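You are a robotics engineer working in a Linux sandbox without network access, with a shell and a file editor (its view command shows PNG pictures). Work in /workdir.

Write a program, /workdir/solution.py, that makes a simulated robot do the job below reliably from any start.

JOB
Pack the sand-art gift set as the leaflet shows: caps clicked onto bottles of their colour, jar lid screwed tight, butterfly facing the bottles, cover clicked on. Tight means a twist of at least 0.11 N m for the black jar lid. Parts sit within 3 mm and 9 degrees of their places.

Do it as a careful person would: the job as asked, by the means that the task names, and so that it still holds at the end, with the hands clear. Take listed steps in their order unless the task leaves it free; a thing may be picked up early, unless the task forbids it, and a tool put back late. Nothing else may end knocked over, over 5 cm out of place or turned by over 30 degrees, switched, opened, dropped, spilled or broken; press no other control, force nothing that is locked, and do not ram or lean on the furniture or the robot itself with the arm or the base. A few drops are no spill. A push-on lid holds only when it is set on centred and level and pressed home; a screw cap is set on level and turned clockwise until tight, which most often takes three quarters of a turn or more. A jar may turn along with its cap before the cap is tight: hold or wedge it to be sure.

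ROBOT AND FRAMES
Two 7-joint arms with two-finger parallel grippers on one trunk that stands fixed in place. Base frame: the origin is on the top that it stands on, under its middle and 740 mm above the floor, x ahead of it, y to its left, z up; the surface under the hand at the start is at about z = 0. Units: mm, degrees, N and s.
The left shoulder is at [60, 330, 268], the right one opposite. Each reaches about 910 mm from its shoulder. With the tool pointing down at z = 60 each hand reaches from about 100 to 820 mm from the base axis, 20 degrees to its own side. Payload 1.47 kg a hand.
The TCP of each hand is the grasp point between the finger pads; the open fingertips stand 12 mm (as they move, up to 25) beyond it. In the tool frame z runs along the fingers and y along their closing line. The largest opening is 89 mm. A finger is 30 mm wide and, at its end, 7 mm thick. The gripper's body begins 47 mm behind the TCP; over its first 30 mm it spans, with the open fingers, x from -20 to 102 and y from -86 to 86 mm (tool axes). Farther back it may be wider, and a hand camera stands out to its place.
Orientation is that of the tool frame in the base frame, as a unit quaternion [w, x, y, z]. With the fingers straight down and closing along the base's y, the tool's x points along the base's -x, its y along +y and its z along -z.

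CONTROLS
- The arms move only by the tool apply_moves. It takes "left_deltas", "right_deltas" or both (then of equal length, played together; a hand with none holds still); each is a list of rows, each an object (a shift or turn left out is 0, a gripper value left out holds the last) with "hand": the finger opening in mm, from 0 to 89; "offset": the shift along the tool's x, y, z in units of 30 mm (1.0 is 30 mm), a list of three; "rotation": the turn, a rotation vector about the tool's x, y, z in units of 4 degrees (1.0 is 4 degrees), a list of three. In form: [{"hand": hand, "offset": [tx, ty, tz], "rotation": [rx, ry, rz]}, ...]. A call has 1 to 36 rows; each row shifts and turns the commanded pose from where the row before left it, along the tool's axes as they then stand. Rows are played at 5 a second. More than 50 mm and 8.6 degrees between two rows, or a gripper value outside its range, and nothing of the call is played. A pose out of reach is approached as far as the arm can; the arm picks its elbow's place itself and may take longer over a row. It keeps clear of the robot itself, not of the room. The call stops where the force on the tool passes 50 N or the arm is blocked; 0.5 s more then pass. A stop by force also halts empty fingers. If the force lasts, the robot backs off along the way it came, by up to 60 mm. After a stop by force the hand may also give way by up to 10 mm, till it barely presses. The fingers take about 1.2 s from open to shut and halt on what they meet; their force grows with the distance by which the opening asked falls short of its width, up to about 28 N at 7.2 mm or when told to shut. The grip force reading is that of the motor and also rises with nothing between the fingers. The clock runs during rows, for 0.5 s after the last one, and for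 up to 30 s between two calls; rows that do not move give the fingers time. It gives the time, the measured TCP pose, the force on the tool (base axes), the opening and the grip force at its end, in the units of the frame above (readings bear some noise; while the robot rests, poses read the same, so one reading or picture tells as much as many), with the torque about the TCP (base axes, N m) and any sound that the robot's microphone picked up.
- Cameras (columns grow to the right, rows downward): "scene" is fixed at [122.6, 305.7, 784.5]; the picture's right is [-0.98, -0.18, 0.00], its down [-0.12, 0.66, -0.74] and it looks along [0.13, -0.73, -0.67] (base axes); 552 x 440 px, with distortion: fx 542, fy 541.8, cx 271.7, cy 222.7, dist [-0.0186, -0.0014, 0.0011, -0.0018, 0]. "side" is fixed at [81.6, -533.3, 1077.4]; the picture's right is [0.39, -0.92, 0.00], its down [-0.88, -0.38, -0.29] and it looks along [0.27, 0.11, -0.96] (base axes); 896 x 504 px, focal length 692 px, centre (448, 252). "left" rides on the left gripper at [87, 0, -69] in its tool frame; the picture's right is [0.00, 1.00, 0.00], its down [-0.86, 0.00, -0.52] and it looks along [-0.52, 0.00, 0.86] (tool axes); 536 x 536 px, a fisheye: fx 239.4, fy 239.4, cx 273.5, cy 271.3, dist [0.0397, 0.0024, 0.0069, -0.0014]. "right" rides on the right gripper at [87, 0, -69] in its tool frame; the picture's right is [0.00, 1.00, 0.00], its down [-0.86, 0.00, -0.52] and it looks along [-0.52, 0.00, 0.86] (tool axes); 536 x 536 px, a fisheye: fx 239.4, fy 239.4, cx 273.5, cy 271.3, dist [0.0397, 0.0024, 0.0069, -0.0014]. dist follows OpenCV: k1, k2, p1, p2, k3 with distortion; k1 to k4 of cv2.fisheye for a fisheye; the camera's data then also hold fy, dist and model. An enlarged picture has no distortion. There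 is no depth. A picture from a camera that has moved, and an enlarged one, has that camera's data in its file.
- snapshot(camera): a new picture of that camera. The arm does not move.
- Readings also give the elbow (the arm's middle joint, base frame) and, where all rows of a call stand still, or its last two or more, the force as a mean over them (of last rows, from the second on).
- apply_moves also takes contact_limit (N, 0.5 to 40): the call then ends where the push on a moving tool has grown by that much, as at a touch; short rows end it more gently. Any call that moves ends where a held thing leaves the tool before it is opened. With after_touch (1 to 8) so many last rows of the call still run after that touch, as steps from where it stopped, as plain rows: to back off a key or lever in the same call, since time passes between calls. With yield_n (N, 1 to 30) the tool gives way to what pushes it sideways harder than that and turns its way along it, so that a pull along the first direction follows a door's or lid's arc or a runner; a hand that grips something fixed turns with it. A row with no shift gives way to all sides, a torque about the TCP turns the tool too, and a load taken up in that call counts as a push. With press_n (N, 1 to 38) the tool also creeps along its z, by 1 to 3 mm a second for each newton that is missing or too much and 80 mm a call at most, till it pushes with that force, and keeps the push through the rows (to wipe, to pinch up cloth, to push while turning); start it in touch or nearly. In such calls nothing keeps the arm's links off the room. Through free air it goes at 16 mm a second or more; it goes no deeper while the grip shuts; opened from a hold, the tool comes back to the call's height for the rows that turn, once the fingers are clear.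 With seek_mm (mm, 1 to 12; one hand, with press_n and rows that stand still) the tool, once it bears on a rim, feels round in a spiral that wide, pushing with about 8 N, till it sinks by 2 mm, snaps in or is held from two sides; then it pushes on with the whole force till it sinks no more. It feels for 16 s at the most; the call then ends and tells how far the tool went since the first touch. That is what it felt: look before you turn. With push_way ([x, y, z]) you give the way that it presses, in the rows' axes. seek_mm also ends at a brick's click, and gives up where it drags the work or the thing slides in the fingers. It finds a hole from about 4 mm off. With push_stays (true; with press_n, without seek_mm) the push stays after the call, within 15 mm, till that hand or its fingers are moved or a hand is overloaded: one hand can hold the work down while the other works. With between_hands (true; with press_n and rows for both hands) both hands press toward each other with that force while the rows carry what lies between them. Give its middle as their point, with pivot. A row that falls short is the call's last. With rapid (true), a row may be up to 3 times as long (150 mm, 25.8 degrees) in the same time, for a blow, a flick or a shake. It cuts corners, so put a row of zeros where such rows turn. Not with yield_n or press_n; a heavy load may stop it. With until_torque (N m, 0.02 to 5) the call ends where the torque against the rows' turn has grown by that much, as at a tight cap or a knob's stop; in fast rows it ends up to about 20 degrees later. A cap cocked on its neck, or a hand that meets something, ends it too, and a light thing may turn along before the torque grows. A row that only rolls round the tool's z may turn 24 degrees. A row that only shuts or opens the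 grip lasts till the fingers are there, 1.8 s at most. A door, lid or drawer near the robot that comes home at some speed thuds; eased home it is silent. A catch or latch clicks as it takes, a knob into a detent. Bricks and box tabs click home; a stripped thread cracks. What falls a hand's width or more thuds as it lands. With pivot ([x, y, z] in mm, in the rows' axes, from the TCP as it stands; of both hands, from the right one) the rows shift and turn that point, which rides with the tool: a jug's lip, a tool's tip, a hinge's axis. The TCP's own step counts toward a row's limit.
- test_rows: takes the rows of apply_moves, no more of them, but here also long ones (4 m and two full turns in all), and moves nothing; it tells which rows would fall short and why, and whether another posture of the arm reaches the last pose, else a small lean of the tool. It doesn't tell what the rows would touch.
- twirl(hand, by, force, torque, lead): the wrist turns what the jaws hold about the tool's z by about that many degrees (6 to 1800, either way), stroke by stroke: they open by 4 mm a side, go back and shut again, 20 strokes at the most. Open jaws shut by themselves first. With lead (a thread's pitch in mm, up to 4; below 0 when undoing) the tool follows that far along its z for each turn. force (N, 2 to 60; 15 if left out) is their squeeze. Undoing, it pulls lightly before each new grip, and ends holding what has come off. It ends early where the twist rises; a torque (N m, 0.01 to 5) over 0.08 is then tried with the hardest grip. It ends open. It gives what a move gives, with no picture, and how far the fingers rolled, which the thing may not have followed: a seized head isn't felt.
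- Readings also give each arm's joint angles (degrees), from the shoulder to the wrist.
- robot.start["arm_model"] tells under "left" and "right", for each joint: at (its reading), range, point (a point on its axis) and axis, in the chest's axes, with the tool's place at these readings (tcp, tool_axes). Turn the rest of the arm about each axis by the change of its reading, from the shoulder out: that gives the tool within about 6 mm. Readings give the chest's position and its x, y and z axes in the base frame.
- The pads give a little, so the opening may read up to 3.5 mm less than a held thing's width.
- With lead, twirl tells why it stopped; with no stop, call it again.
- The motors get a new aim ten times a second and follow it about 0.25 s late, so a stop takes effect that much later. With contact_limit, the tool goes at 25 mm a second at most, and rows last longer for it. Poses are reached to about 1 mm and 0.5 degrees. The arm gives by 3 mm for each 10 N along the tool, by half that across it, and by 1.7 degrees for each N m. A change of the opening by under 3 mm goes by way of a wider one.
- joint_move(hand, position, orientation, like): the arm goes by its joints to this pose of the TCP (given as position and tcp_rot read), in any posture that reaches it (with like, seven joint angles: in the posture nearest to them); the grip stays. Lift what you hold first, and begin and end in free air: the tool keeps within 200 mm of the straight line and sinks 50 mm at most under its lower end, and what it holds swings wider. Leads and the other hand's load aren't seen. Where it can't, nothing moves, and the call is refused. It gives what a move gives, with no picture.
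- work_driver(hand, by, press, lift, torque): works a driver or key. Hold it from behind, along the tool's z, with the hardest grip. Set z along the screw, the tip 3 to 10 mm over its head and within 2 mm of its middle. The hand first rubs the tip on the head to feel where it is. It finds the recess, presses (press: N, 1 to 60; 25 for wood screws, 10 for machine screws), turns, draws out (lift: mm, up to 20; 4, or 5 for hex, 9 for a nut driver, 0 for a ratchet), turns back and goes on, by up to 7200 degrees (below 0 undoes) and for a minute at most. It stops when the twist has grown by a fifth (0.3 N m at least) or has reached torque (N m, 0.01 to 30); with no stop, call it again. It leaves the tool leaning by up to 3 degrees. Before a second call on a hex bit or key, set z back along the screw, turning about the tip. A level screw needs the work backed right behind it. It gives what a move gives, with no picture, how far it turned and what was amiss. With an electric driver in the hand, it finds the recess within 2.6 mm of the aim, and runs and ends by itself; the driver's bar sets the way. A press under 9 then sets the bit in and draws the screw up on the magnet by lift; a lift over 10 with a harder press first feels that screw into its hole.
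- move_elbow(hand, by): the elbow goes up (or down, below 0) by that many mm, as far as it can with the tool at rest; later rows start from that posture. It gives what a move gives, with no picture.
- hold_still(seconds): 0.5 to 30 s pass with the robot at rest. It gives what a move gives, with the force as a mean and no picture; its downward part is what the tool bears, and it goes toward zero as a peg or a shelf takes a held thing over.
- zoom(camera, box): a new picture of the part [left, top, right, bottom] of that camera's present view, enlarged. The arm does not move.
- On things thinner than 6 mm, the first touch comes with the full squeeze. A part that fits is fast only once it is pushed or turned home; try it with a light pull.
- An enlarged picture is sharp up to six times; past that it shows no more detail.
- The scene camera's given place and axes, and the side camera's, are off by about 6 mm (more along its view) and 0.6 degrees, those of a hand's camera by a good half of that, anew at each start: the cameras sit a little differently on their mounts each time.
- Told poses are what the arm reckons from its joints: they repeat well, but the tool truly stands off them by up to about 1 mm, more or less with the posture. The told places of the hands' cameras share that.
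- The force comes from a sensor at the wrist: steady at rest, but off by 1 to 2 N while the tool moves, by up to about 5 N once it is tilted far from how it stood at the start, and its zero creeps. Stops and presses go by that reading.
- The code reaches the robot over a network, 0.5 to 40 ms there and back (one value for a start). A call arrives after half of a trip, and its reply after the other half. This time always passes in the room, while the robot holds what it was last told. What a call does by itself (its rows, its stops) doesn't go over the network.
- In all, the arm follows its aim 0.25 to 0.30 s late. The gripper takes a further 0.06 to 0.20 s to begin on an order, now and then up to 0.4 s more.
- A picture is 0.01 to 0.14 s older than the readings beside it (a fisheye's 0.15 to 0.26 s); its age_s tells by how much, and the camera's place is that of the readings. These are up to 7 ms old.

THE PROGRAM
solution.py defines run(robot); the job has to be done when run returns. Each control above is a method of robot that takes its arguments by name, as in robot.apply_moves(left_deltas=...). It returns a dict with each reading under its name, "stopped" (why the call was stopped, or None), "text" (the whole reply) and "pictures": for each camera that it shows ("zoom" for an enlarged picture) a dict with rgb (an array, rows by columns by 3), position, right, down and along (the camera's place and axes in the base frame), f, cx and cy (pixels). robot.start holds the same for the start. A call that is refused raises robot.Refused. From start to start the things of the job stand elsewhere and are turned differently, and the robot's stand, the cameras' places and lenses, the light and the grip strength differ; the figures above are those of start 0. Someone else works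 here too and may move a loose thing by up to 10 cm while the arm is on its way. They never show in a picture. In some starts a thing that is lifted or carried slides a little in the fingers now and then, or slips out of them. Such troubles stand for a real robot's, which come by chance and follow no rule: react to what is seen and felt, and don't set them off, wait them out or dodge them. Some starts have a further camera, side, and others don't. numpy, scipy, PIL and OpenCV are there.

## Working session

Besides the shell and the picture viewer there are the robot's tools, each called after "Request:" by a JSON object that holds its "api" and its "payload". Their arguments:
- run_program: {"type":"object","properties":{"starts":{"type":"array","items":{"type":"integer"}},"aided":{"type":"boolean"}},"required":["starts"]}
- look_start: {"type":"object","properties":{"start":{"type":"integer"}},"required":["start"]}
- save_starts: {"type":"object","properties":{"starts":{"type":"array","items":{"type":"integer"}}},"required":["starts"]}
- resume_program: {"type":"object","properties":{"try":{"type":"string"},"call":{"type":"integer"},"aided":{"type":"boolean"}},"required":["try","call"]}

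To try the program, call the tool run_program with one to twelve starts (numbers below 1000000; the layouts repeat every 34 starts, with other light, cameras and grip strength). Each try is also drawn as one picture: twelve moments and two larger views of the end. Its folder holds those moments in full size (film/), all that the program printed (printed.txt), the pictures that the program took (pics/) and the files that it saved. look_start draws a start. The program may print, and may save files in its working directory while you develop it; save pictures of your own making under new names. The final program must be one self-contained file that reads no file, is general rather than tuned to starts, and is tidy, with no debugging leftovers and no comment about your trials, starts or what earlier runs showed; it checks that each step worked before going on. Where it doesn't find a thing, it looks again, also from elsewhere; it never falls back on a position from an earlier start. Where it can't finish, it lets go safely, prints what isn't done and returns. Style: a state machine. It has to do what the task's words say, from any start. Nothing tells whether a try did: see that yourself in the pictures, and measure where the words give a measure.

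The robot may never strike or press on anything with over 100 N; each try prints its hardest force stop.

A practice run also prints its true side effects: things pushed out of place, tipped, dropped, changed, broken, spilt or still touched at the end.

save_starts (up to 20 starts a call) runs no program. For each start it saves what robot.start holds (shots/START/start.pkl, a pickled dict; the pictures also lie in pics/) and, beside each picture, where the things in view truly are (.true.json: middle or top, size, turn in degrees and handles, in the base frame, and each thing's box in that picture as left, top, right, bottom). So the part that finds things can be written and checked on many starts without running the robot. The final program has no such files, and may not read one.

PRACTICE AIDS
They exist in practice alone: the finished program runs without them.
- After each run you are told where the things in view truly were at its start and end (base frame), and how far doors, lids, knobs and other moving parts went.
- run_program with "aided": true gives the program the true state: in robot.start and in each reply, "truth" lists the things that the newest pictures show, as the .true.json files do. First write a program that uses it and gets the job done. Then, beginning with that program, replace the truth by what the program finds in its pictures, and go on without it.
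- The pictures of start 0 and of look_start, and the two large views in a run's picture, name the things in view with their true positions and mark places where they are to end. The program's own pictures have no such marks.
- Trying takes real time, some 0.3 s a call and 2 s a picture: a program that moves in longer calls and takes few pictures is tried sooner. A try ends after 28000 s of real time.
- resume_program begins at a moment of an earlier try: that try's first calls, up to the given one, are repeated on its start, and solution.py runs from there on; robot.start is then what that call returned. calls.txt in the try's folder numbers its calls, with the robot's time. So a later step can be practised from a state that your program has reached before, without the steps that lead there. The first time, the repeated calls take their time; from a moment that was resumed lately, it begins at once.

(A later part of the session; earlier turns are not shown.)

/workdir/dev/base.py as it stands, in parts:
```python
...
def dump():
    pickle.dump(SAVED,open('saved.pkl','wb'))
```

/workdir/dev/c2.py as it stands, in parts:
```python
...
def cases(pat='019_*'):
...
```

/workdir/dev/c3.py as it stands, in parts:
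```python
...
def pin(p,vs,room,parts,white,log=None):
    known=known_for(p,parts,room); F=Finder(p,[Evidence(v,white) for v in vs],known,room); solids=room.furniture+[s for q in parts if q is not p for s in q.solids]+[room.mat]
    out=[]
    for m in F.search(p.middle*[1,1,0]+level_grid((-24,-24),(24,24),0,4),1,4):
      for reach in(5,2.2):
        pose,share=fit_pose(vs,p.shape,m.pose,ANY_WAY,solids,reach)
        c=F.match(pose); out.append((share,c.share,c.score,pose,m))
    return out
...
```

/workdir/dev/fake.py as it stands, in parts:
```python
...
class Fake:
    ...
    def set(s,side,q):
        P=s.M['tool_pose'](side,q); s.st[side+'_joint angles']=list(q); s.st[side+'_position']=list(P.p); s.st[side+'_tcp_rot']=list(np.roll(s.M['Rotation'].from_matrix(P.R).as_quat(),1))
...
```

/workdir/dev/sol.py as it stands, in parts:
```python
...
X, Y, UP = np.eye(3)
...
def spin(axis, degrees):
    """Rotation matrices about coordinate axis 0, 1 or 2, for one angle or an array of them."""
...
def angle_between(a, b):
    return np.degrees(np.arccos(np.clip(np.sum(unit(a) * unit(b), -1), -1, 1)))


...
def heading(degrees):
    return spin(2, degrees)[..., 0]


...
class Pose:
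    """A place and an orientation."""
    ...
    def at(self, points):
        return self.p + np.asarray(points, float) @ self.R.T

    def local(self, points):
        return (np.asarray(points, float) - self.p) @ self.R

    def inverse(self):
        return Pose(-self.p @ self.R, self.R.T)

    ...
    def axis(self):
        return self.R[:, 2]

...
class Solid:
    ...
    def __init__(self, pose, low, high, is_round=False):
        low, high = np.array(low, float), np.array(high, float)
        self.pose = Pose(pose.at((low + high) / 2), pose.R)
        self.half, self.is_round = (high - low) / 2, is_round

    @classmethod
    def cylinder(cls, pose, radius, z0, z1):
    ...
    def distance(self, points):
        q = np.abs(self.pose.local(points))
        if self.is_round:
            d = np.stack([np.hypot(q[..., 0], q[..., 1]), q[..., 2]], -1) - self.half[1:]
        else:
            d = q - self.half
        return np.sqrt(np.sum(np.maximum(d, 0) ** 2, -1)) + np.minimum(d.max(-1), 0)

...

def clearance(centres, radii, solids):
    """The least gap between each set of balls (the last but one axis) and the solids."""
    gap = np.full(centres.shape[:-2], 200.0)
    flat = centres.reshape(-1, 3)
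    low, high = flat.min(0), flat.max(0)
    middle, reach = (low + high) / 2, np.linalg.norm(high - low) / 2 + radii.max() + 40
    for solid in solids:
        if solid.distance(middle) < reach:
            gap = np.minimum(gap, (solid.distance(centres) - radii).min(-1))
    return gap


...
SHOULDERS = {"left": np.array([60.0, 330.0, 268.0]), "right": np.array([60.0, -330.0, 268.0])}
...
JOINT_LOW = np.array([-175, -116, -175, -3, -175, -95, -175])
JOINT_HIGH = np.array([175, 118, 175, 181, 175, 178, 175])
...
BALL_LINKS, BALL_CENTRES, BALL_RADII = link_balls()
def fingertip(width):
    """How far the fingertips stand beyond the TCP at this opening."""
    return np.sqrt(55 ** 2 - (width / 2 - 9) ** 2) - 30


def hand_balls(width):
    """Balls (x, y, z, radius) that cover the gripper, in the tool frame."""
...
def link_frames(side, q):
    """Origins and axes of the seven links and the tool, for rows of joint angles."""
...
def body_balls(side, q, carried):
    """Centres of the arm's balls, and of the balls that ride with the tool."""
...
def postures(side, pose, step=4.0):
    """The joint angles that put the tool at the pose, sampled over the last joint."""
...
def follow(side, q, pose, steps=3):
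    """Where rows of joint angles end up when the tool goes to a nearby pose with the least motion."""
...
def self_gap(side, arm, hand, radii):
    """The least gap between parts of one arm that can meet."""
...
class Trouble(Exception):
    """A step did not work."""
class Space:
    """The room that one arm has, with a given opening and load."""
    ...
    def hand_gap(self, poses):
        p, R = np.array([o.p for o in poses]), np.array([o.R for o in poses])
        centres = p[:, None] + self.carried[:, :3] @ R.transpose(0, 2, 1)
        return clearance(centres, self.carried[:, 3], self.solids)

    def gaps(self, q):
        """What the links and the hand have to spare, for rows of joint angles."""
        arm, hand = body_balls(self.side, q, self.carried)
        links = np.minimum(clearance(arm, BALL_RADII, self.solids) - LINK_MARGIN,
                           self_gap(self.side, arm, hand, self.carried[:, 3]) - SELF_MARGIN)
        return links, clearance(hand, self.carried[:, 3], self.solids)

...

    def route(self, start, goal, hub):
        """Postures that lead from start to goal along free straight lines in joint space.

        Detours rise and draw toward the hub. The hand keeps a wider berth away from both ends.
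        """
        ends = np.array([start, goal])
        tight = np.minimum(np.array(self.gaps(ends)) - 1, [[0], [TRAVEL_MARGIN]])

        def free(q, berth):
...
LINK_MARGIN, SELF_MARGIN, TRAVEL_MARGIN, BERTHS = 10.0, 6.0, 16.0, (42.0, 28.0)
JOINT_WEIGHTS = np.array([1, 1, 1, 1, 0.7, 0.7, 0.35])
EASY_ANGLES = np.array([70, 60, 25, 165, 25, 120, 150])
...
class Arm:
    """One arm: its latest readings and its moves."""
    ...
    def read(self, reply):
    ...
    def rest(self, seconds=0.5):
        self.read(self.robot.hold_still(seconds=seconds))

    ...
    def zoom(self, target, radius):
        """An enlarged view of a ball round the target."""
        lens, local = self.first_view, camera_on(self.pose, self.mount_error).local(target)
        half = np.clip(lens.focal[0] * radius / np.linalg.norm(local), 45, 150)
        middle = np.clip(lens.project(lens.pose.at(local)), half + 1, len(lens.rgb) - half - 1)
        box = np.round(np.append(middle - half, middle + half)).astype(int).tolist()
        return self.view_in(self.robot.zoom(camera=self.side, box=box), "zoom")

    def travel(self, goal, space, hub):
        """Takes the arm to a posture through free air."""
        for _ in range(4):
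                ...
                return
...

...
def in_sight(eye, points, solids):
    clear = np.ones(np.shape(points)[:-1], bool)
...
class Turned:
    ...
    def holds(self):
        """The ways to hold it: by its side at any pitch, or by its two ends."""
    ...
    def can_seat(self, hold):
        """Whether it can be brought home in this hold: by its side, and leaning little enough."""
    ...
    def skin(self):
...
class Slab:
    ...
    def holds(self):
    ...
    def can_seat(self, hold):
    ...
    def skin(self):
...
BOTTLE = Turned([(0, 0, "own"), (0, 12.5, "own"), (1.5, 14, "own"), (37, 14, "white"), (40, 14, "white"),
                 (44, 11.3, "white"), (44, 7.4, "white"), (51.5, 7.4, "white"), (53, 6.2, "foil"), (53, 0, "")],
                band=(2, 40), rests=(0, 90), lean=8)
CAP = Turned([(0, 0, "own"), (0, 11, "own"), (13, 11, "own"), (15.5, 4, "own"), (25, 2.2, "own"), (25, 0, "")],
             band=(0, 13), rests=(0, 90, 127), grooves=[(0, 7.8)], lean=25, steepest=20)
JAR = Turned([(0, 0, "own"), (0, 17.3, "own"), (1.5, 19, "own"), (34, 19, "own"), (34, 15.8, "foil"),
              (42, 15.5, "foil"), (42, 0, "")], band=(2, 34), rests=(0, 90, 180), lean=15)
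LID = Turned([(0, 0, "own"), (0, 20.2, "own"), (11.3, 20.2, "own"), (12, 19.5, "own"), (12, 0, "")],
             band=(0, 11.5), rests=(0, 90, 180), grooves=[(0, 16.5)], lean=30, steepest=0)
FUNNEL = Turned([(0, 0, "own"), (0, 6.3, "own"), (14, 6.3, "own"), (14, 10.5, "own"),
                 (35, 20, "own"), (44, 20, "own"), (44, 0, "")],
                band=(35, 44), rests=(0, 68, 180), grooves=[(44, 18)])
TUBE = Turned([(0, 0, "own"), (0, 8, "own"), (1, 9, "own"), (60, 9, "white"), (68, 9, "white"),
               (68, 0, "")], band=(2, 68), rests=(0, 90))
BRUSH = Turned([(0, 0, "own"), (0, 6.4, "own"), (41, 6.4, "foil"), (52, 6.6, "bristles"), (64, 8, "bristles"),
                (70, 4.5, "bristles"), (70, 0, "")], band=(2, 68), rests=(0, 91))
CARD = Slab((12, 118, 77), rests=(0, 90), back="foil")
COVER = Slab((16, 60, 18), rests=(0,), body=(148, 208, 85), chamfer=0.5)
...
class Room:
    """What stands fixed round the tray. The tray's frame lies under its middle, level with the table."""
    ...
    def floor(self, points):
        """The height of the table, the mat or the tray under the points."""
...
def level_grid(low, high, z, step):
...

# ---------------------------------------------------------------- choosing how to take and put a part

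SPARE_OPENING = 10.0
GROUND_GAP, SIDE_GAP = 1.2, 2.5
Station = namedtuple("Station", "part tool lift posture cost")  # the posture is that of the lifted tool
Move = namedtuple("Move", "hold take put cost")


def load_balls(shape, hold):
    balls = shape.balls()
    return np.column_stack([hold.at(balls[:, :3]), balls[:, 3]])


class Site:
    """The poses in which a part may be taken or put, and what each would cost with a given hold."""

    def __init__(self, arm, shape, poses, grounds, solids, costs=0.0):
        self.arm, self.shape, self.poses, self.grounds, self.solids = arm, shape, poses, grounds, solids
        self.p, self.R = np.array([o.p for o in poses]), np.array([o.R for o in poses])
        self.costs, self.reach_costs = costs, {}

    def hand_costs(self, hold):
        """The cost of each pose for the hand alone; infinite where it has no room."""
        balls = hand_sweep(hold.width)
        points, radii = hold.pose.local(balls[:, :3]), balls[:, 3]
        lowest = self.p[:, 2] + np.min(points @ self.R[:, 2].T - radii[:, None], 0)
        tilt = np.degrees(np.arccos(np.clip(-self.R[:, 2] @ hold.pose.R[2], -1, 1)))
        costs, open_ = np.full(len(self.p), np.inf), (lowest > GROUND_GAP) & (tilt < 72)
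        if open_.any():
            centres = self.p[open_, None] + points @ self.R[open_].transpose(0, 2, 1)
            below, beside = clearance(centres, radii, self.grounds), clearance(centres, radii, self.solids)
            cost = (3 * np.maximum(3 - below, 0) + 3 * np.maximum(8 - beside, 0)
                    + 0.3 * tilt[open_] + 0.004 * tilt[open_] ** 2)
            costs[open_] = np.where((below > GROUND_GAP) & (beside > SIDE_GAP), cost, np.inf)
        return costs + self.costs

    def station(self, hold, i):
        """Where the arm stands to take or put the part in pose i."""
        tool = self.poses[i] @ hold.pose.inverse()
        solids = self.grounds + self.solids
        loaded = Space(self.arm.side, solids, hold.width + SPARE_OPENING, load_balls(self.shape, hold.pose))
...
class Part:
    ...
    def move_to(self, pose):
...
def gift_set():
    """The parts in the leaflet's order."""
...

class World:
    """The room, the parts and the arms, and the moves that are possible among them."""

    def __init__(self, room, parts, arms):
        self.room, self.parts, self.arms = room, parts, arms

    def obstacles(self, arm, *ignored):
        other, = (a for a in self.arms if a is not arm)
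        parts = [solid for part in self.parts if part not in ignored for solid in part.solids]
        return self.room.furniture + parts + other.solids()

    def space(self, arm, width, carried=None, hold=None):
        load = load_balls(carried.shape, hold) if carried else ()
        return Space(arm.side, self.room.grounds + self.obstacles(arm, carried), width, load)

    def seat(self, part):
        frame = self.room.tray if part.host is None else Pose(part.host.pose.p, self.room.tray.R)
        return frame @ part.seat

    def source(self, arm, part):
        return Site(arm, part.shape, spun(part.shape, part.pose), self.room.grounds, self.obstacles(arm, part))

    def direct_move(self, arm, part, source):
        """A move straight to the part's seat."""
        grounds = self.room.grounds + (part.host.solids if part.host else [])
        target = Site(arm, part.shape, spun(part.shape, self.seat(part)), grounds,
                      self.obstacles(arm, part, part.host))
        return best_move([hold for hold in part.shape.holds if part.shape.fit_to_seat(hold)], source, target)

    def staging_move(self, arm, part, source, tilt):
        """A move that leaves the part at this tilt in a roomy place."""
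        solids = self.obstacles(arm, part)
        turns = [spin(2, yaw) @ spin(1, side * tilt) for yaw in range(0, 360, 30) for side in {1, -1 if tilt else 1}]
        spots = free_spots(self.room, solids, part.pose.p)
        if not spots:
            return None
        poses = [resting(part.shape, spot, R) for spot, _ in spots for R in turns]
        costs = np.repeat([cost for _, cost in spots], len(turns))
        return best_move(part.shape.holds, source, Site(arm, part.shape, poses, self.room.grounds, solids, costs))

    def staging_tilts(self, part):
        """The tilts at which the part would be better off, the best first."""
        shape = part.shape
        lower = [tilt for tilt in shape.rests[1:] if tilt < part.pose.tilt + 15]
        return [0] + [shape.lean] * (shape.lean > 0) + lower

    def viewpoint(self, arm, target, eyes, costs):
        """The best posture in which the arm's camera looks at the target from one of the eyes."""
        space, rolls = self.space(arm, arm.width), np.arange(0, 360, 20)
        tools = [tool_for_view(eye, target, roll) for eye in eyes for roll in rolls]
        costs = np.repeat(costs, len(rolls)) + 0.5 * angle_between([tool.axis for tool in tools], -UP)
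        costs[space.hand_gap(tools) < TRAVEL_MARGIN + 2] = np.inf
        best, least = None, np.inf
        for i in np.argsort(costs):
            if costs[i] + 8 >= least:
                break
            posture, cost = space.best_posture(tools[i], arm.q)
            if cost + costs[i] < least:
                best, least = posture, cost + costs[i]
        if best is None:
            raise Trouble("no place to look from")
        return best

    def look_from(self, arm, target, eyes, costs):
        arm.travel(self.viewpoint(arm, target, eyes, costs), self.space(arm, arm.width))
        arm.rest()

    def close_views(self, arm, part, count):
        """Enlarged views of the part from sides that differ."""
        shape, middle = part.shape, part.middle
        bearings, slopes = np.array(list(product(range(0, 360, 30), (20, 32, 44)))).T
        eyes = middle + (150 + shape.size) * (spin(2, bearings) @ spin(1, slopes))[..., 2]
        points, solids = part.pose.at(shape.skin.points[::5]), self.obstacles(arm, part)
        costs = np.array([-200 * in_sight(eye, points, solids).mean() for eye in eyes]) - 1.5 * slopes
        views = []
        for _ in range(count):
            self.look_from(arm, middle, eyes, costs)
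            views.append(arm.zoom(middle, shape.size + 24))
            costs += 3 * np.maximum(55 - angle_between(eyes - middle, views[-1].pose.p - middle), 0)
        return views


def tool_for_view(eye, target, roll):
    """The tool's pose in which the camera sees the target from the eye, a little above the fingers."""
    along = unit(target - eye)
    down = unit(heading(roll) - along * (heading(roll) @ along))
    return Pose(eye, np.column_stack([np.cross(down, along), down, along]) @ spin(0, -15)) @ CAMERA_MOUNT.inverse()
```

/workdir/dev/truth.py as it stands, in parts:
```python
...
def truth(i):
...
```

```bash
cd /workdir && python3 - <<'E'
p='src/10_geometry.py'; s=open(p).read()
s=s.replace("""        self.half, self.is_round = (high - low) / 2, is_round
""","""        self.half, self.is_round = (high - low) / 2, is_round
        self.extent = np.abs(pose.R) @ self.half
""")
s=s[:s.index("def clearance(")]+'''def clearance(centres, radii, solids, enough=45.0):
    """The least gap between each set of balls (the last but one axis) and the solids, up to enough."""
    gap = np.full(centres.shape[:-2], enough)
    sets, radii = centres.reshape((-1,) + centres.shape[-2:]), np.broadcast_to(radii, centres.shape[-2])
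    low, high = sets.min(0) - radii[:, None] - enough, sets.max(0) + radii[:, None] + enough
    places, extents = np.reshape([(solid.pose.p, solid.extent) for solid in solids], (-1, 2, 1, 3)).swapaxes(0, 1)
    for solid, near in zip(solids, np.all((low < places + extents) & (high > places - extents), -1)):
        if near.any():
            gap = np.minimum(gap, (solid.distance(centres[..., near, :]) - radii[near]).min(-1))
    return gap
'''
open(p,'w').write(s)

open('src/60_planner.py','w').write('''# ---------------------------------------------------------------- choosing how to take and put a part

SPARE_OPENING, GROUND_GAP, SIDE_GAP, MOST_LEAN = 10.0, 1.2, 2.5, 72
READY = np.array([0, -20, 0, 140, 0, 70, 0])
Station = namedtuple("Station", "part tool lift posture cost")  # the posture is that of the lifted tool
Move = namedtuple("Move", "hold take put cost")


def load_balls(shape, in_hand):
    return np.column_stack([in_hand.at(shape.balls[:, :3]), shape.balls[:, 3]])


@lru_cache(maxsize=None)
def hand_sweep(width, opening):
    """Balls that cover the hand both at this opening and shut on a part of this width."""
    return np.unique(np.vstack([hand_balls(width), hand_balls(opening)]), axis=0)


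class Site:
    """The poses in which a part may be taken or put, and what each would cost with a given hold."""

    def __init__(self, side, shape, poses, grounds, solids, costs=0.0, spare=SPARE_OPENING):
        self.side, self.shape, self.poses, self.grounds, self.solids = side, shape, poses, grounds, solids
        self.p, self.R = np.array([o.p for o in poses]), np.array([o.R for o in poses])
        self.costs, self.spare, self.reach_costs = costs, spare, {}

    def rough_costs(self, holds):
        """For each hold and pose, what the tool's lean costs; infinite where a fingertip would be in the table."""
        lean = np.degrees(np.arccos(np.clip(-np.array([hold.pose.R[2] for hold in holds]) @ self.R[:, 2].T, -1, 1)))
        corners = np.array([hold.pose.local([(x, y, fingertip(hold.width)) for x in (-15, 15)
                                             for y in (-hold.width / 2, hold.width / 2)]) for hold in holds])
        lowest = self.p[:, 2] + np.min(corners @ self.R[:, 2].T, 1)
        return np.where((lean < MOST_LEAN) & (lowest > GROUND_GAP), 0.3 * lean + 0.004 * lean ** 2 + self.costs, np.inf)

    def hand_costs(self, hold, rough):
        """The cost of each pose for the hand alone; infinite where it has no room."""
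        balls, costs, left = hand_sweep(hold.width, hold.width + self.spare), rough.copy(), np.isfinite(rough)
        points = hold.pose.local(balls[:, :3])
        for solids, least, wanted in ((self.grounds, GROUND_GAP, 3.0), (self.solids, SIDE_GAP, 8.0)):
            if left.any():
                centres = self.p[left, None] + points @ self.R[left].transpose(0, 2, 1)
                gap = clearance(centres, balls[:, 3], solids, wanted)
                costs[left] += np.where(gap > least, 3 * (wanted - gap), np.inf)
                left = np.isfinite(costs)
        return costs

    def station(self, hold, i):
        """Where the arm stands to take or put the part in pose i."""
        tool, solids = self.poses[i] @ hold.pose.inverse(), self.grounds + self.solids
        loaded = Space(self.side, solids, hold.width + self.spare, load_balls(self.shape, hold.pose))
        bare = Space(self.side, solids + self.shape.solids(self.poses[i]), hold.width + self.spare)
        lifts = np.arange(40.0, 165.0, 10.0)
        raised = [tool + lift * UP for lift in lifts]
        gaps = np.minimum(np.minimum(loaded.hand_gap(raised), bare.hand_gap(raised)), TRAVEL_MARGIN + 2)
        lift = lifts[np.argmax(gaps > gaps.max() - 1)]
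        posture, cost = bare.best_posture(tool + lift * UP, READY, [tool + lift / 2 * UP, tool])
        return Station(self.poses[i], tool, lift, posture, cost)

    def cheapest(self, hold, costs, bound):
        """The cost and the number of the best pose, the arm's posture counted in."""
        best = (bound, None)
        for i in np.argsort(costs)[:24]:
            if costs[i] + 8 >= best[0]:
                break
            key = (i, *np.round(hold.pose.R.ravel(), 2), *np.round(hold.pose.p / 20))
            if key not in self.reach_costs:
                self.reach_costs[key] = self.station(hold, i).cost
            best = min(best, (costs[i] + self.reach_costs[key], i), key=lambda pair: pair[0])
        return best


def best_move(holds, source, target):
    """The best way to take a part at one site and put it at another; None if there is none."""
    takes, puts = source.rough_costs(holds), target.rough_costs(holds)
    bounds = np.array([hold.cost for hold in holds]) + takes.min(1) + puts.min(1)
    best, rivals = Move(None, None, None, np.inf), 0
    for k in np.argsort(bounds):
        hold, rivals = holds[k], rivals + (best.hold is not None)
        if bounds[k] + 30 >= best.cost or rivals > 150:
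            break
        take = source.hand_costs(hold, takes[k])
        put = target.hand_costs(hold, puts[k]) if np.isfinite(take).any() else take
        if hold.cost + take.min() + put.min() + 30 >= best.cost:
            continue
        take_cost, i = source.cheapest(hold, take, best.cost - hold.cost - put.min() - 15)
        put_cost, j = (np.inf, None) if i is None else target.cheapest(hold, put, best.cost - hold.cost - take_cost)
        if j is not None:
            stations = source.station(hold, i), target.station(hold, j)
            if all(station.posture is not None for station in stations):
                best = Move(hold, *stations, hold.cost + take_cost + put_cost)
    return best if best.hold else None


def spun(shape, pose):
    """The poses that look the same as this one. In the first, a tilted round part has its y level."""
    if len(shape.yaws) == 1 and pose.tilt > 1:
        pose = Pose(pose.p, spin(2, np.degrees(np.arctan2(*pose.axis[1::-1]))) @ spin(1, pose.tilt))
    return [pose @ Pose((0, 0, 0), spin(2, angle)) for angle in shape.spins]


def resting(shape, spot, R):
    """The pose in which the shape, so turned, touches the ground with its middle over the spot."""
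    return Pose(spot - (R @ shape.middle) * [1, 1, 0] - np.min(shape.outline @ R[2]) * UP, R)


def free_spots(room, solids, near, count=6):
    """Roomy places on the mat or the table, and a cost for each."""
    grid = room.tray.at(level_grid((-300, -270), (70, 340), 0, 15)).reshape(-1, 3)
    grid[:, 2] = room.floor(grid)
    level = np.ptp(room.floor(grid[:, None] + 34 * heading(np.arange(0, 360, 45))), axis=1) == 0
    room_left = clearance(grid[:, None] + 10 * UP, 0, solids, 75.0)
    from_arm = np.linalg.norm((grid - SHOULDERS["right"])[:, :2], axis=1)
    cost = 0.8 * (75 - room_left) + 0.4 * np.maximum(230 - from_arm, 0) + 0.02 * np.linalg.norm(grid - near, axis=1)
    cost[~level | (room_left < 38)] = np.inf
    spots = []
    while len(spots) < count and np.isfinite(cost).any():
        spots.append((grid[np.argmin(cost)], cost.min()))
        cost[np.linalg.norm(grid - spots[-1][0], axis=1) < 45] = np.inf
    return spots
''')

p='src/30_motion.py'; s=open(p).read()
a=s.index("    def gaps(self, q):"); b=s.index("    def route(")
s=s[:a]+'''    def link_gap(self, q):
        """What the links have to spare, for rows of joint angles."""
        arm, hand = body_balls(self.side, q, self.carried)
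        return np.minimum(clearance(arm, BALL_RADII, self.solids) - LINK_MARGIN,
                          self_gap(self.side, arm, hand, self.carried[:, 3]) - SELF_MARGIN)

    def gaps(self, q):
        hand = body_balls(self.side, q, self.carried)[1]
        return self.link_gap(q), clearance(hand, self.carried[:, 3], self.solids)

    def best_posture(self, pose, near, onward=()):
        """A posture for the pose from which straight moves also reach the onward poses, and its cost."""
        q = postures(self.side, pose)
        costs = (np.linalg.norm((q - near) * JOINT_WEIGHTS, axis=1) * 0.25
                 + np.linalg.norm(np.maximum(np.abs(q) - EASY_ANGLES, 0), axis=1))
        best = (None, np.inf)
        for batch in np.split(np.argsort(costs)[:48], (6, 20)):
            if not len(batch) or costs[batch[0]] >= best[1]:
                break
            end, spare = q[batch], self.link_gap(q[batch])
            for goal in onward:
                if np.any(spare > 0):
                    end = follow(self.side, end, goal)
                    inside = np.all((end > JOINT_LOW + 2) & (end < JOINT_HIGH - 1), 1)
                    inside &= np.linalg.norm(link_frames(self.side, end)[0][:, 7] - goal.p, axis=1) < 1
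                    spare = np.where(inside, np.minimum(spare, self.link_gap(end)), -1)
            total = np.where(spare > 0, costs[batch] + 2 * np.maximum(20 - spare, 0), np.inf)
            best = min(best, (q[batch[np.argmin(total)]], total.min()), key=lambda pair: pair[1])
        return best

'''+s[b:]
open(p,'w').write(s)

p='src/65_world.py'; s=open(p).read()
a=s.index("class World:"); b=s.index("def tool_for_view")
s=s[:a]+'''class World:
    """The room, the parts and the arms, and the moves that the working arm can make among them."""

    def __init__(self, room, parts, arm, idle_arm):
        self.room, self.parts, self.arm, self.idle_arm = room, parts, arm, idle_arm

    def obstacles(self, *ignored):
        parts = [solid for part in self.parts if part not in ignored for solid in part.solids]
        return self.room.furniture + parts + self.idle_arm.solids()

    def space(self, carried=None, in_hand=None):
        load = load_balls(carried.shape, in_hand) if carried else ()
        return Space(self.arm.side, self.room.grounds + self.obstacles(carried), self.arm.width, load)

    def go_to(self, posture, carried=None, in_hand=None):
        self.arm.travel(posture, self.space(carried, in_hand), self.room.tray.at((-80, 20, 260)))

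    def seat(self, part):
        frame = self.room.tray if part.host is None else Pose(part.host.pose.p, self.room.tray.R)
        return frame @ part.seat

    def source(self, part):
        return Site(self.arm.side, part.shape, spun(part.shape, part.pose), self.room.supports, self.obstacles(part))

    def direct_move(self, part, source):
        """A move straight to the part's seat."""
        grounds = self.room.grounds + (part.host.solids if part.host else [])
        target = Site(self.arm.side, part.shape, spun(part.shape, self.seat(part)), grounds,
                      self.obstacles(part, part.host))
        return best_move([hold for hold in part.shape.holds if part.shape.can_seat(hold)], source, target)

    def staging_move(self, part, source, tilt):
        """A move that leaves the part at this tilt in a roomy place, its top best toward the arm."""
        solids = self.obstacles(part)
        turns = [spin(2, yaw) @ spin(1, tilt) @ spin(2, own) for yaw in range(0, 360, 30) for own in {0, 180 * (tilt > 0)}]
        options = [(resting(part.shape, spot, R), cost + 0.4 * (tilt > 45) * angle_between(
            R[:2, 2], (SHOULDERS[self.arm.side] - spot)[:2]))
            for spot, cost in free_spots(self.room, solids, part.pose.p) for R in turns]
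        if not options:
            return None
        poses, costs = zip(*options)
        return best_move(part.shape.holds, source,
                         Site(self.arm.side, part.shape, poses, self.room.grounds, solids, np.array(costs)))

    def staging_tilts(self, part):
        """The tilts at which the part would be better off, the best first."""
        shape = part.shape
        lower = [tilt for tilt in shape.rests[1:] if tilt < part.pose.tilt + 15]
        return [0] + [shape.lean] * (shape.lean > 0) + lower

    def viewpoint(self, target, eyes, costs):
        """The best posture in which the arm's camera looks at the target from one of the eyes."""
        space, rolls = self.space(), np.arange(0, 360, 20)
        tools = [tool_for_view(eye, target, roll) for eye in eyes for roll in rolls]
        costs = np.repeat(costs, len(rolls)) + 0.5 * angle_between([tool.axis for tool in tools], -UP)
        gaps = space.hand_gap(tools)
        costs = np.where(gaps > TRAVEL_MARGIN + 4, costs + np.maximum(35 - gaps, 0), np.inf)
        best, least = None, np.inf
        for i in np.argsort(costs):
            if costs[i] + 12 >= least:
                break
            posture, cost = space.best_posture(tools[i], self.arm.q)
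            if cost + costs[i] < least:
                best, least = posture, cost + costs[i]
        if best is None:
            raise Trouble("no place to look from")
        return best

    def look_from(self, target, eyes, costs):
        self.go_to(self.viewpoint(target, eyes, costs))
        self.arm.rest()

    def close_views(self, part, count):
        """Enlarged views of the part from sides that differ."""
        shape, middle = part.shape, part.middle
        bearings, slopes = np.array(list(product(range(0, 360, 30), (20, 32, 44)))).T
        eyes = middle + (150 + shape.size) * (spin(2, bearings) @ spin(1, slopes))[..., 2]
        points, solids = part.pose.at(shape.skin.points[::5]), self.obstacles(part)
        costs = np.array([-200 * in_sight(eye, points, solids).mean() for eye in eyes]) - 1.5 * slopes
        views = []
        for _ in range(count):
            self.look_from(middle, eyes, costs)
            views.append(self.arm.zoom(middle, shape.size + 24))
            costs += 3 * np.maximum(55 - angle_between(eyes - middle, views[-1].pose.p - middle), 0)
        return views


'''+s[b:]
open(p,'w').write(s)
E
python3 dev/build.py; cd dev; cat > p3.py <<'E'
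from lib import *
import time,sol,glob,os
from truth import truth
from fake import Fake
def key(n):
    w=n.split(); return w[0]+' '+w[-1] if w[-1] in('bottle','cap') else 'card' if 'card' in n else w[-1]
KNOWN=pickle.load(open('/workdir/dev/tilted.pkl','rb')) if os.path.exists('/workdir/dev/tilted.pkl') else {}
def true_pose(t,shape,tray,rng):
    c=np.array(t['centre'],float)
    if t['tilt']<3: return Pose([c[0],c[1],12.2 if c[2]-shape.height/2>6 else 0])
    away=0 if c[0]>tray.p[0] else 180
    if t['tilt']==90: yaw=min((t['yaw']+90,t['yaw']-90),key=lambda y:abs((y-away+180)%360-180))
    elif t['tilt']<40: yaw=away
    else: yaw=away+rng.uniform(-60,60)
    return resting(shape,c*[1,1,0],spin(2,yaw)@spin(1,t['tilt']))
def make(i,rng):
    T=truth(i); c=np.array(T['butterfly card pack']['centre']); tray=Pose([c[0]+145,c[1]-257.5,0]); room=Room(tray)
    parts=gift_set(); rb=Fake(i,vars(sol)); rb.set('left',np.array([-45,-10,0,110,0,80,-135.])); rb.start=dict(rb.st)
    L,R=Arm(rb,'left'),Arm(rb,'right')
    for n,t in T.items():
        for p in parts:
            if p.name==key(n): p.move_to(Pose(*KNOWN[i,p.name]) if (i,p.name) in KNOWN else true_pose(t,p.shape,tray,rng))
    parts[-1].move_to(tray@Pose((5,246,12.2),spin(2,90*(i in(0,8,12,30)))))
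    return World(room,parts,R,L),rb
def desc(m):
    return f"c{m.cost:.0f} h{m.hold.cost:.0f} w{m.hold.width:.0f} p{angle_between(m.hold.pose.axis,-UP):.0f} t{angle_between(m.take.tool.axis,-UP):.0f}/{angle_between(m.put.tool.axis,-UP):.0f} r{m.take.cost:.0f}/{m.put.cost:.0f}"
if __name__=='__main__':
  for i in map(int,sys.argv[1:]):
    rng=np.random.default_rng(i); W,rb=make(i,rng); t00=time.time()
    for p in W.parts:
        for k in range(4):
            if not p.pose: break
            t0=time.time(); src=W.source(p); m=W.direct_move(p,src) if p.host is None or p.pose.tilt<3 else None; rel=(p.middle-W.room.tray.p).round()
            if m:
                if m.cost>130 or p.pose.tilt>3 or k: print(i,p.name,rel,round(p.pose.tilt),'direct',desc(m),round(time.time()-t0,1))
                if m.cost<170: break
            for tilt in W.staging_tilts(p):
                s=W.staging_move(p,src,tilt)
                if s: break
            if not s: print(i,p.name,rel,round(p.pose.tilt),'FAIL' if not m else 'only direct',round(time.time()-t0,1)); break
            print(i,p.name,rel,round(p.pose.tilt),'stage',tilt,desc(s),round(time.time()-t0,1))
            p.move_to(s.put.part if tilt>45 else Pose([*s.put.part.p[:2],W.room.floor(s.put.part.p)]))
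        p.move_to(W.seat(p))
    print(i,'time',round(time.time()-t00),flush=True)
E
cat > c5.py <<'E'
from c3 import *
K={}
for run,D,room,parts,p,vs,t in cases():
    if t and t['tilt']>2:
        o=max(pin(p,vs,room,parts,D['white']),key=lambda o:o[0]+o[1]); K[int(run)%34,p.name]=(o[3].p,o[3].R)
pickle.dump(K,open('tilted.pkl','wb'))
E
python3 c5.py; python3 -c "
from sol import *
print([len(s.holds) for s in (BOTTLE,CAP,JAR,LID,FUNNEL,TUBE,BRUSH,CARD,COVER)])"; (python3 p3.py 11 28 > /tmp/a.txt & python3 p3.py 4 10 3; wait; cat /tmp/a.txt)
```

```text
[3960, 11315, 3425, 10560, 7322, 6301, 2886, 18, 18]
4 yellow bottle [-259. -255.   14.] 90 direct c220 h30 w28 p20 t70/20 r128/16 0.7
4 yellow bottle [-259. -255.   14.] 90 stage 0 c182 h4 w28 p20 t70/20 r109/13 1.9
4 yellow bottle [-285.  105.   26.] 0 direct c53 h5 w28 p0 t0/0 r26/8 0.7
4 green bottle [-244.  -91.   14.] 90 stage 90 c229 h2 w28 p100 t10/10 r182/15 2.2
4 green bottle [-255.  150.   14.] 90 direct c263 h23 w28 p60 t30/60 r151/37 0.5
4 green bottle [-255.  150.   14.] 90 stage 0 c257 h11 w28 p50 t40/50 r174/28 2.9
4 green bottle [-300.  330.   26.] 0 direct c45 h5 w28 p0 t0/0 r19/9 0.5
4 red cap [ 115. -313.   17.] 26 FAIL 2.6
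4 blue cap [-198. -162.   25.] 0 direct c199 h9 w22 p0 t0/0 r171/9 0.6
4 blue cap [-198. -162.   25.] 0 stage 0 c212 h14 w22 p0 t0/0 r171/34 1.3
4 blue cap [  30. -195.   25.] 0 direct c41 h9 w22 p0 t0/0 r12/9 0.4
4 brush [-145.  -12.   47.] 0 stage 0 c110 h41 w13 p40 t40/40 r6/7 1.3
4 brush [-120. -180.   47.] 0 stage 0 c61 h4 w13 p40 t40/40 r10/9 0.7
4 brush [-120. -225.   47.] 0 stage 0 c59 h4 w13 p40 t40/40 r9/9 0.6
4 brush [-120. -225.   47.] 0 stage 0 c59 h4 w13 p40 t40/40 r9/9 0.6
4 time 26
10 red bottle [ 141. -300.   14.] 90 FAIL 1.3
10 funnel [-232.   40.   14.] 68 direct c213 h4 w40 p40 t30/40 r163/11 1.3
10 funnel [-232.   40.   14.] 68 stage 0 c210 h4 w40 p40 t30/40 r161/7 3.3
10 funnel [-120. -180.   34.] 0 direct c26 h4 w40 p0 t0/0 r15/7 0.4
10 brush [-145.  -12.   47.] 0 stage 0 c110 h41 w13 p40 t40/40 r6/7 1.0
10 brush [-120. -180.   47.] 0 stage 0 c61 h4 w13 p40 t40/40 r10/9 0.8
10 brush [-120. -225.   47.] 0 stage 0 c59 h4 w13 p40 t40/40 r9/9 0.6
10 brush [-120. -225.   47.] 0 stage 0 c59 h4 w13 p40 t40/40 r9/9 0.7
10 time 20
3 red bottle [-262.  -12.   14.] 90 direct c186 h28 w28 p40 t50/40 r82/18 0.7
3 red bottle [-262.  -12.   14.] 90 stage 0 c148 h5 w28 p40 t50/40 r91/8 1.8
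3 red bottle [ -75. -195.   39.] 0 direct c36 h5 w28 p0 t0/0 r8/10 0.4
3 lid [-219.  -88.   13.] 25 stage 0 c215 h19 w40 p20 t12/20 r170/6 1.8
3 lid [ -90. -195.   18.] 0 direct c36 h10 w40 p0 t0/0 r13/9 0.5
3 brush [-145.  -12.   47.] 0 stage 0 c116 h41 w13 p40 t40/40 r9/10 1.3
3 brush [-120. -180.   47.] 0 stage 0 c61 h4 w13 p40 t40/40 r13/6 0.8
3 brush [-120. -225.   47.] 0 stage 0 c53 h4 w13 p40 t40/40 r6/6 0.5
3 brush [-120. -225.   47.] 0 stage 0 c53 h4 w13 p40 t40/40 r6/6 0.5
3 time 15
11 pink bottle [ 148. -315.   14.] 90 FAIL 1.4
11 blue cap [-230. -327.   11.] 90 FAIL 1.8
11 jar [-234. -130.   21.] 0 direct c214 h17 w38 p0 t0/0 r176/8 2.1
11 jar [-234. -130.   21.] 0 stage 0 c47 h0 w38 p20 t20/20 r22/7 4.3
11 jar [-120. -180.   33.] 0 direct c55 h17 w38 p0 t0/0 r17/8 0.7
11 lid [-215. -198.   14.] 27 stage 0 c216 h19 w40 p20 t9/20 r169/7 2.3
11 lid [-135. -180.   18.] 0 direct c44 h10 w40 p0 t0/0 r22/8 0.4
11 brush [-145.  -12.   47.] 0 stage 0 c110 h41 w13 p40 t40/40 r6/7 1.2
11 brush [-120. -180.   47.] 0 stage 0 c61 h4 w13 p40 t40/40 r10/9 0.8
11 brush [-120. -225.   47.] 0 stage 0 c59 h4 w13 p40 t40/40 r9/9 0.6
11 brush [-120. -225.   47.] 0 stage 0 c59 h4 w13 p40 t40/40 r9/9 0.6
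11 time 24
28 yellow bottle [-253. -126.   14.] 90 stage 90 c222 h6 w28 p100 t10/10 r180/14 7.6
28 yellow bottle [-285.   90.   14.] 90 stage 0 c305 h9 w28 p70 t20/70 r190/28 2.0
28 yellow bottle [-120. -270.   39.] 0 direct c53 h5 w28 p0 t0/0 r27/8 0.6
28 yellow cap [-229.  154.   11.] 90 stage 25 c147 h20 w22 p90 t15/65 r27/53 1.0
28 yellow cap [-255.  110.   12.] 0 direct c48 h9 w22 p0 t0/0 r19/9 0.5
28 blue cap [-248.  -52.    9.] 127 stage 90 c236 h3 w22 p120 t14/30 r184/16 1.9
28 blue cap [-255.  135.   11.] 90 stage 25 c145 h7 w22 p90 t0/65 r45/52 1.4
28 blue cap [-255.  110.   12.] 0 direct c47 h9 w22 p0 t0/0 r19/9 0.5
28 brush [-145.  -12.   47.] 0 stage 0 c110 h41 w13 p40 t40/40 r6/7 1.1
28 brush [-120. -180.   47.] 0 stage 0 c61 h4 w13 p40 t40/40 r10/9 0.9
28 brush [-120. -225.   47.] 0 stage 0 c59 h4 w13 p40 t40/40 r9/9 0.7
28 brush [-120. -225.   47.] 0 stage 0 c59 h4 w13 p40 t40/40 r9/9 0.7
28 time 29
```

```bash
cd /workdir && grep -A3 "brush arrived" runs/014_start2/printed.txt | cut -c1-150 | head -8; grep -A6 "brush arrived" runs/014_start2/printed.txt | grep grip | cut -c1-150; cd dev; cat > p4.py <<'E'
from p3 import *
from collections import Counter
for a in sys.argv[1:]:
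    i,name=a.split(':'); i=int(i); W,rb=make(i,np.random.default_rng(i)); p,=[p for p in W.parts if p.name==name]
    for q in W.parts[:W.parts.index(p)]: q.move_to(W.seat(q))
    src=W.source(p); H=p.shape.holds; rough=src.rough_costs(H); print(a,'axis',p.pose.axis,'mid',p.middle-W.room.tray.p,'rough ok',np.isfinite(rough).any(1).sum())
    names={id(s):q.name for q in W.parts for s in q.solids}; r=W.room
    names.update({id(r.table):'table',id(r.mat):'mat',id(r.leaflet):'leaflet',id(r.walls[0]):'wall'})
    out=[]
    for k,j in np.argwhere(np.isfinite(rough)):
        h=H[k]
        if h.cost>50: continue
        b=hand_sweep(h.width,h.width+4); c=src.poses[j].at(h.pose.local(b[:,:3]))
        g=min(((s.distance(c)-b[:,3]).min(),names.get(id(s),'?')) for s in [r.table,r.mat,r.walls[0]]); out.append((g,k,j))
    out.sort(reverse=True); seen=set()
    for g,k,j in out:
        h=H[k]; T=src.poses[j]@h.pose.inverse(); kk=(round(angle_between(h.pose.axis,-UP)),j,h.width)
        if kk in seen: continue
        seen.add(kk); b=hand_sweep(h.width,h.width+4); c=T.at(b[:,:3]); g2=min(((s.distance(c)-b[:,3]).min(),names.get(id(s),'?')) for s in src.solids)
        print('  ',round(g[0],1),g[1],round(g2[0],1),g2[1],'w',h.width,'cost',round(h.cost),'z',T.axis,'x',T.R[:,0],'reach',round(min(src.station(h,j).cost,999)))
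        if len(seen)>4: break
E
python3 p4.py "4:red cap" "10:red bottle" "11:pink bottle" "11:blue cap"
```

```text
brush arrived d [-0.4   0.   -0.43] [-0.11 -0.11 -0.  ] F [ 0.   0.1 -0.1] T [-0.02 -0.01  0.01] w 22.3 g 0.2 {'head pan, tilt': [-24.8, 56.1]}
  fit [-0.04 -0.23  0.01] 0.94
  above d [ 0.04 -0.37 -0.03] [-0.11  0.   -0.11] F [-0.1  0.3 -0.1] T [-0.05 -0.01  0.01] w 22.3 g 0.0 {"right joints allow a turn about the tool's z
  above again d [0.24 0.53 0.27] [-0.11 -0.11 -0.11] F [ 0.   0.3 -0.3] T [-0.06 -0.01  0.01] w 22.3 g 0.2 {"right joints allow a turn about the tool'
  grip d [0.04 0.63 0.17] [-0.11 -0.11 -0.11] F [-0.2  0.2 -0.2] T [-0.06 -0.03  0.01] w 15.7 g 27.5 {"right joints allow a turn about the tool's z of
4:red cap axis [0.44 0.02 0.9 ] mid [ 115.49 -312.94   16.94] rough ok 1540
   5.2 table -12.5 jar w 22.0 cost 48 z [ 0.58 -0.67 -0.46] x [ 0.55 -0.09  0.83] reach 57
   3.6 table -13.2 jar w 22.0 cost 43 z [ 0.31 -0.8  -0.51] x [ 0.58 -0.27  0.77] reach 79
   2.9 table -11.4 jar w 22.0 cost 43 z [ 0.11 -0.9  -0.41] x [ 0.51 -0.3   0.8 ] reach 94
   2.6 table -8.2 jar w 22.0 cost 40 z [ 0.48 -0.64 -0.6 ] x [ 0.64 -0.21  0.74] reach 59
   2.3 mat 2.4 wall w 22.0 cost 33 z [-0.25 -0.31 -0.92] x [-0.61  0.78 -0.1 ] reach 23
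10:red bottle axis [1.   0.02 0.  ] mid [ 141.  -300.5   14. ] rough ok 1296
   7.5 mat -23.1 leaflet w 53.0 cost 47 z [ 0.02 -0.87 -0.5 ] x [ 0.01 -0.5   0.87] reach 999
   7.5 mat -7.2 leaflet w 53.0 cost 47 z [ 0.01 -0.71 -0.71] x [ 0.01 -0.71  0.71] reach 999
   7.5 mat -13.3 leaflet w 53.0 cost 47 z [ 0.01 -0.5  -0.87] x [-0.02  0.87 -0.5 ] reach 34
   7.3 mat 0.5 leaflet w 53.0 cost 37 z [ 0.   -0.26 -0.97] x [-0.02  0.97 -0.26] reach 28
   0.2 table -5.1 yellow bottle w 28.0 cost 43 z [ 0.01 -0.5  -0.87] x [1.   0.02 0.  ] reach 999
11:pink bottle axis [1.   0.02 0.01] mid [ 147.57 -314.83   13.56] rough ok 1194
   6.7 table -28.6 leaflet w 53.0 cost 46 z [ 0.02 -0.87 -0.5 ] x [ 0.01 -0.5   0.87] reach 999
   4.4 wall -19.5 leaflet w 53.0 cost 40 z [ 0.02 -0.5  -0.87] x [-0.02  0.87 -0.5 ] reach 39
   4.1 wall -7.5 leaflet w 53.0 cost 43 z [ 0.02 -0.71 -0.71] x [ 0.01 -0.71  0.71] reach 999
   3.5 table -5.6 leaflet w 53.0 cost 49 z [ 0.01 -0.26 -0.97] x [-0.02  0.97 -0.26] reach 30
   -2.1 wall -2.1 wall w 28.0 cost 43 z [ 0.02 -0.5  -0.87] x [-1.   -0.02 -0.01] reach 999
11:blue cap axis [-0.91 -0.42 -0.01] mid [-230.32 -326.88   11.  ] rough ok 1554
   -3.4 wall -3.4 wall w 22.0 cost 48 z [-0.56 -0.61 -0.56] x [-0.75  0.07  0.66] reach 47
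   -5.3 wall -5.3 wall w 22.0 cost 38 z [ 0.22 -0.45 -0.87] x [-0.91 -0.42 -0.01] reach 179
   -5.3 wall -5.3 wall w 22.0 cost 38 z [ 0.22 -0.45 -0.87] x [0.91 0.42 0.01] reach 177
   -8.2 wall -8.2 wall w 22.0 cost 47 z [-0.11 -0.57 -0.82] x [-0.93 -0.24  0.29] reach 140
   -8.2 wall -8.2 wall w 22.0 cost 47 z [-0.11 -0.57 -0.82] x [ 0.93  0.24 -0.29] reach 142
```

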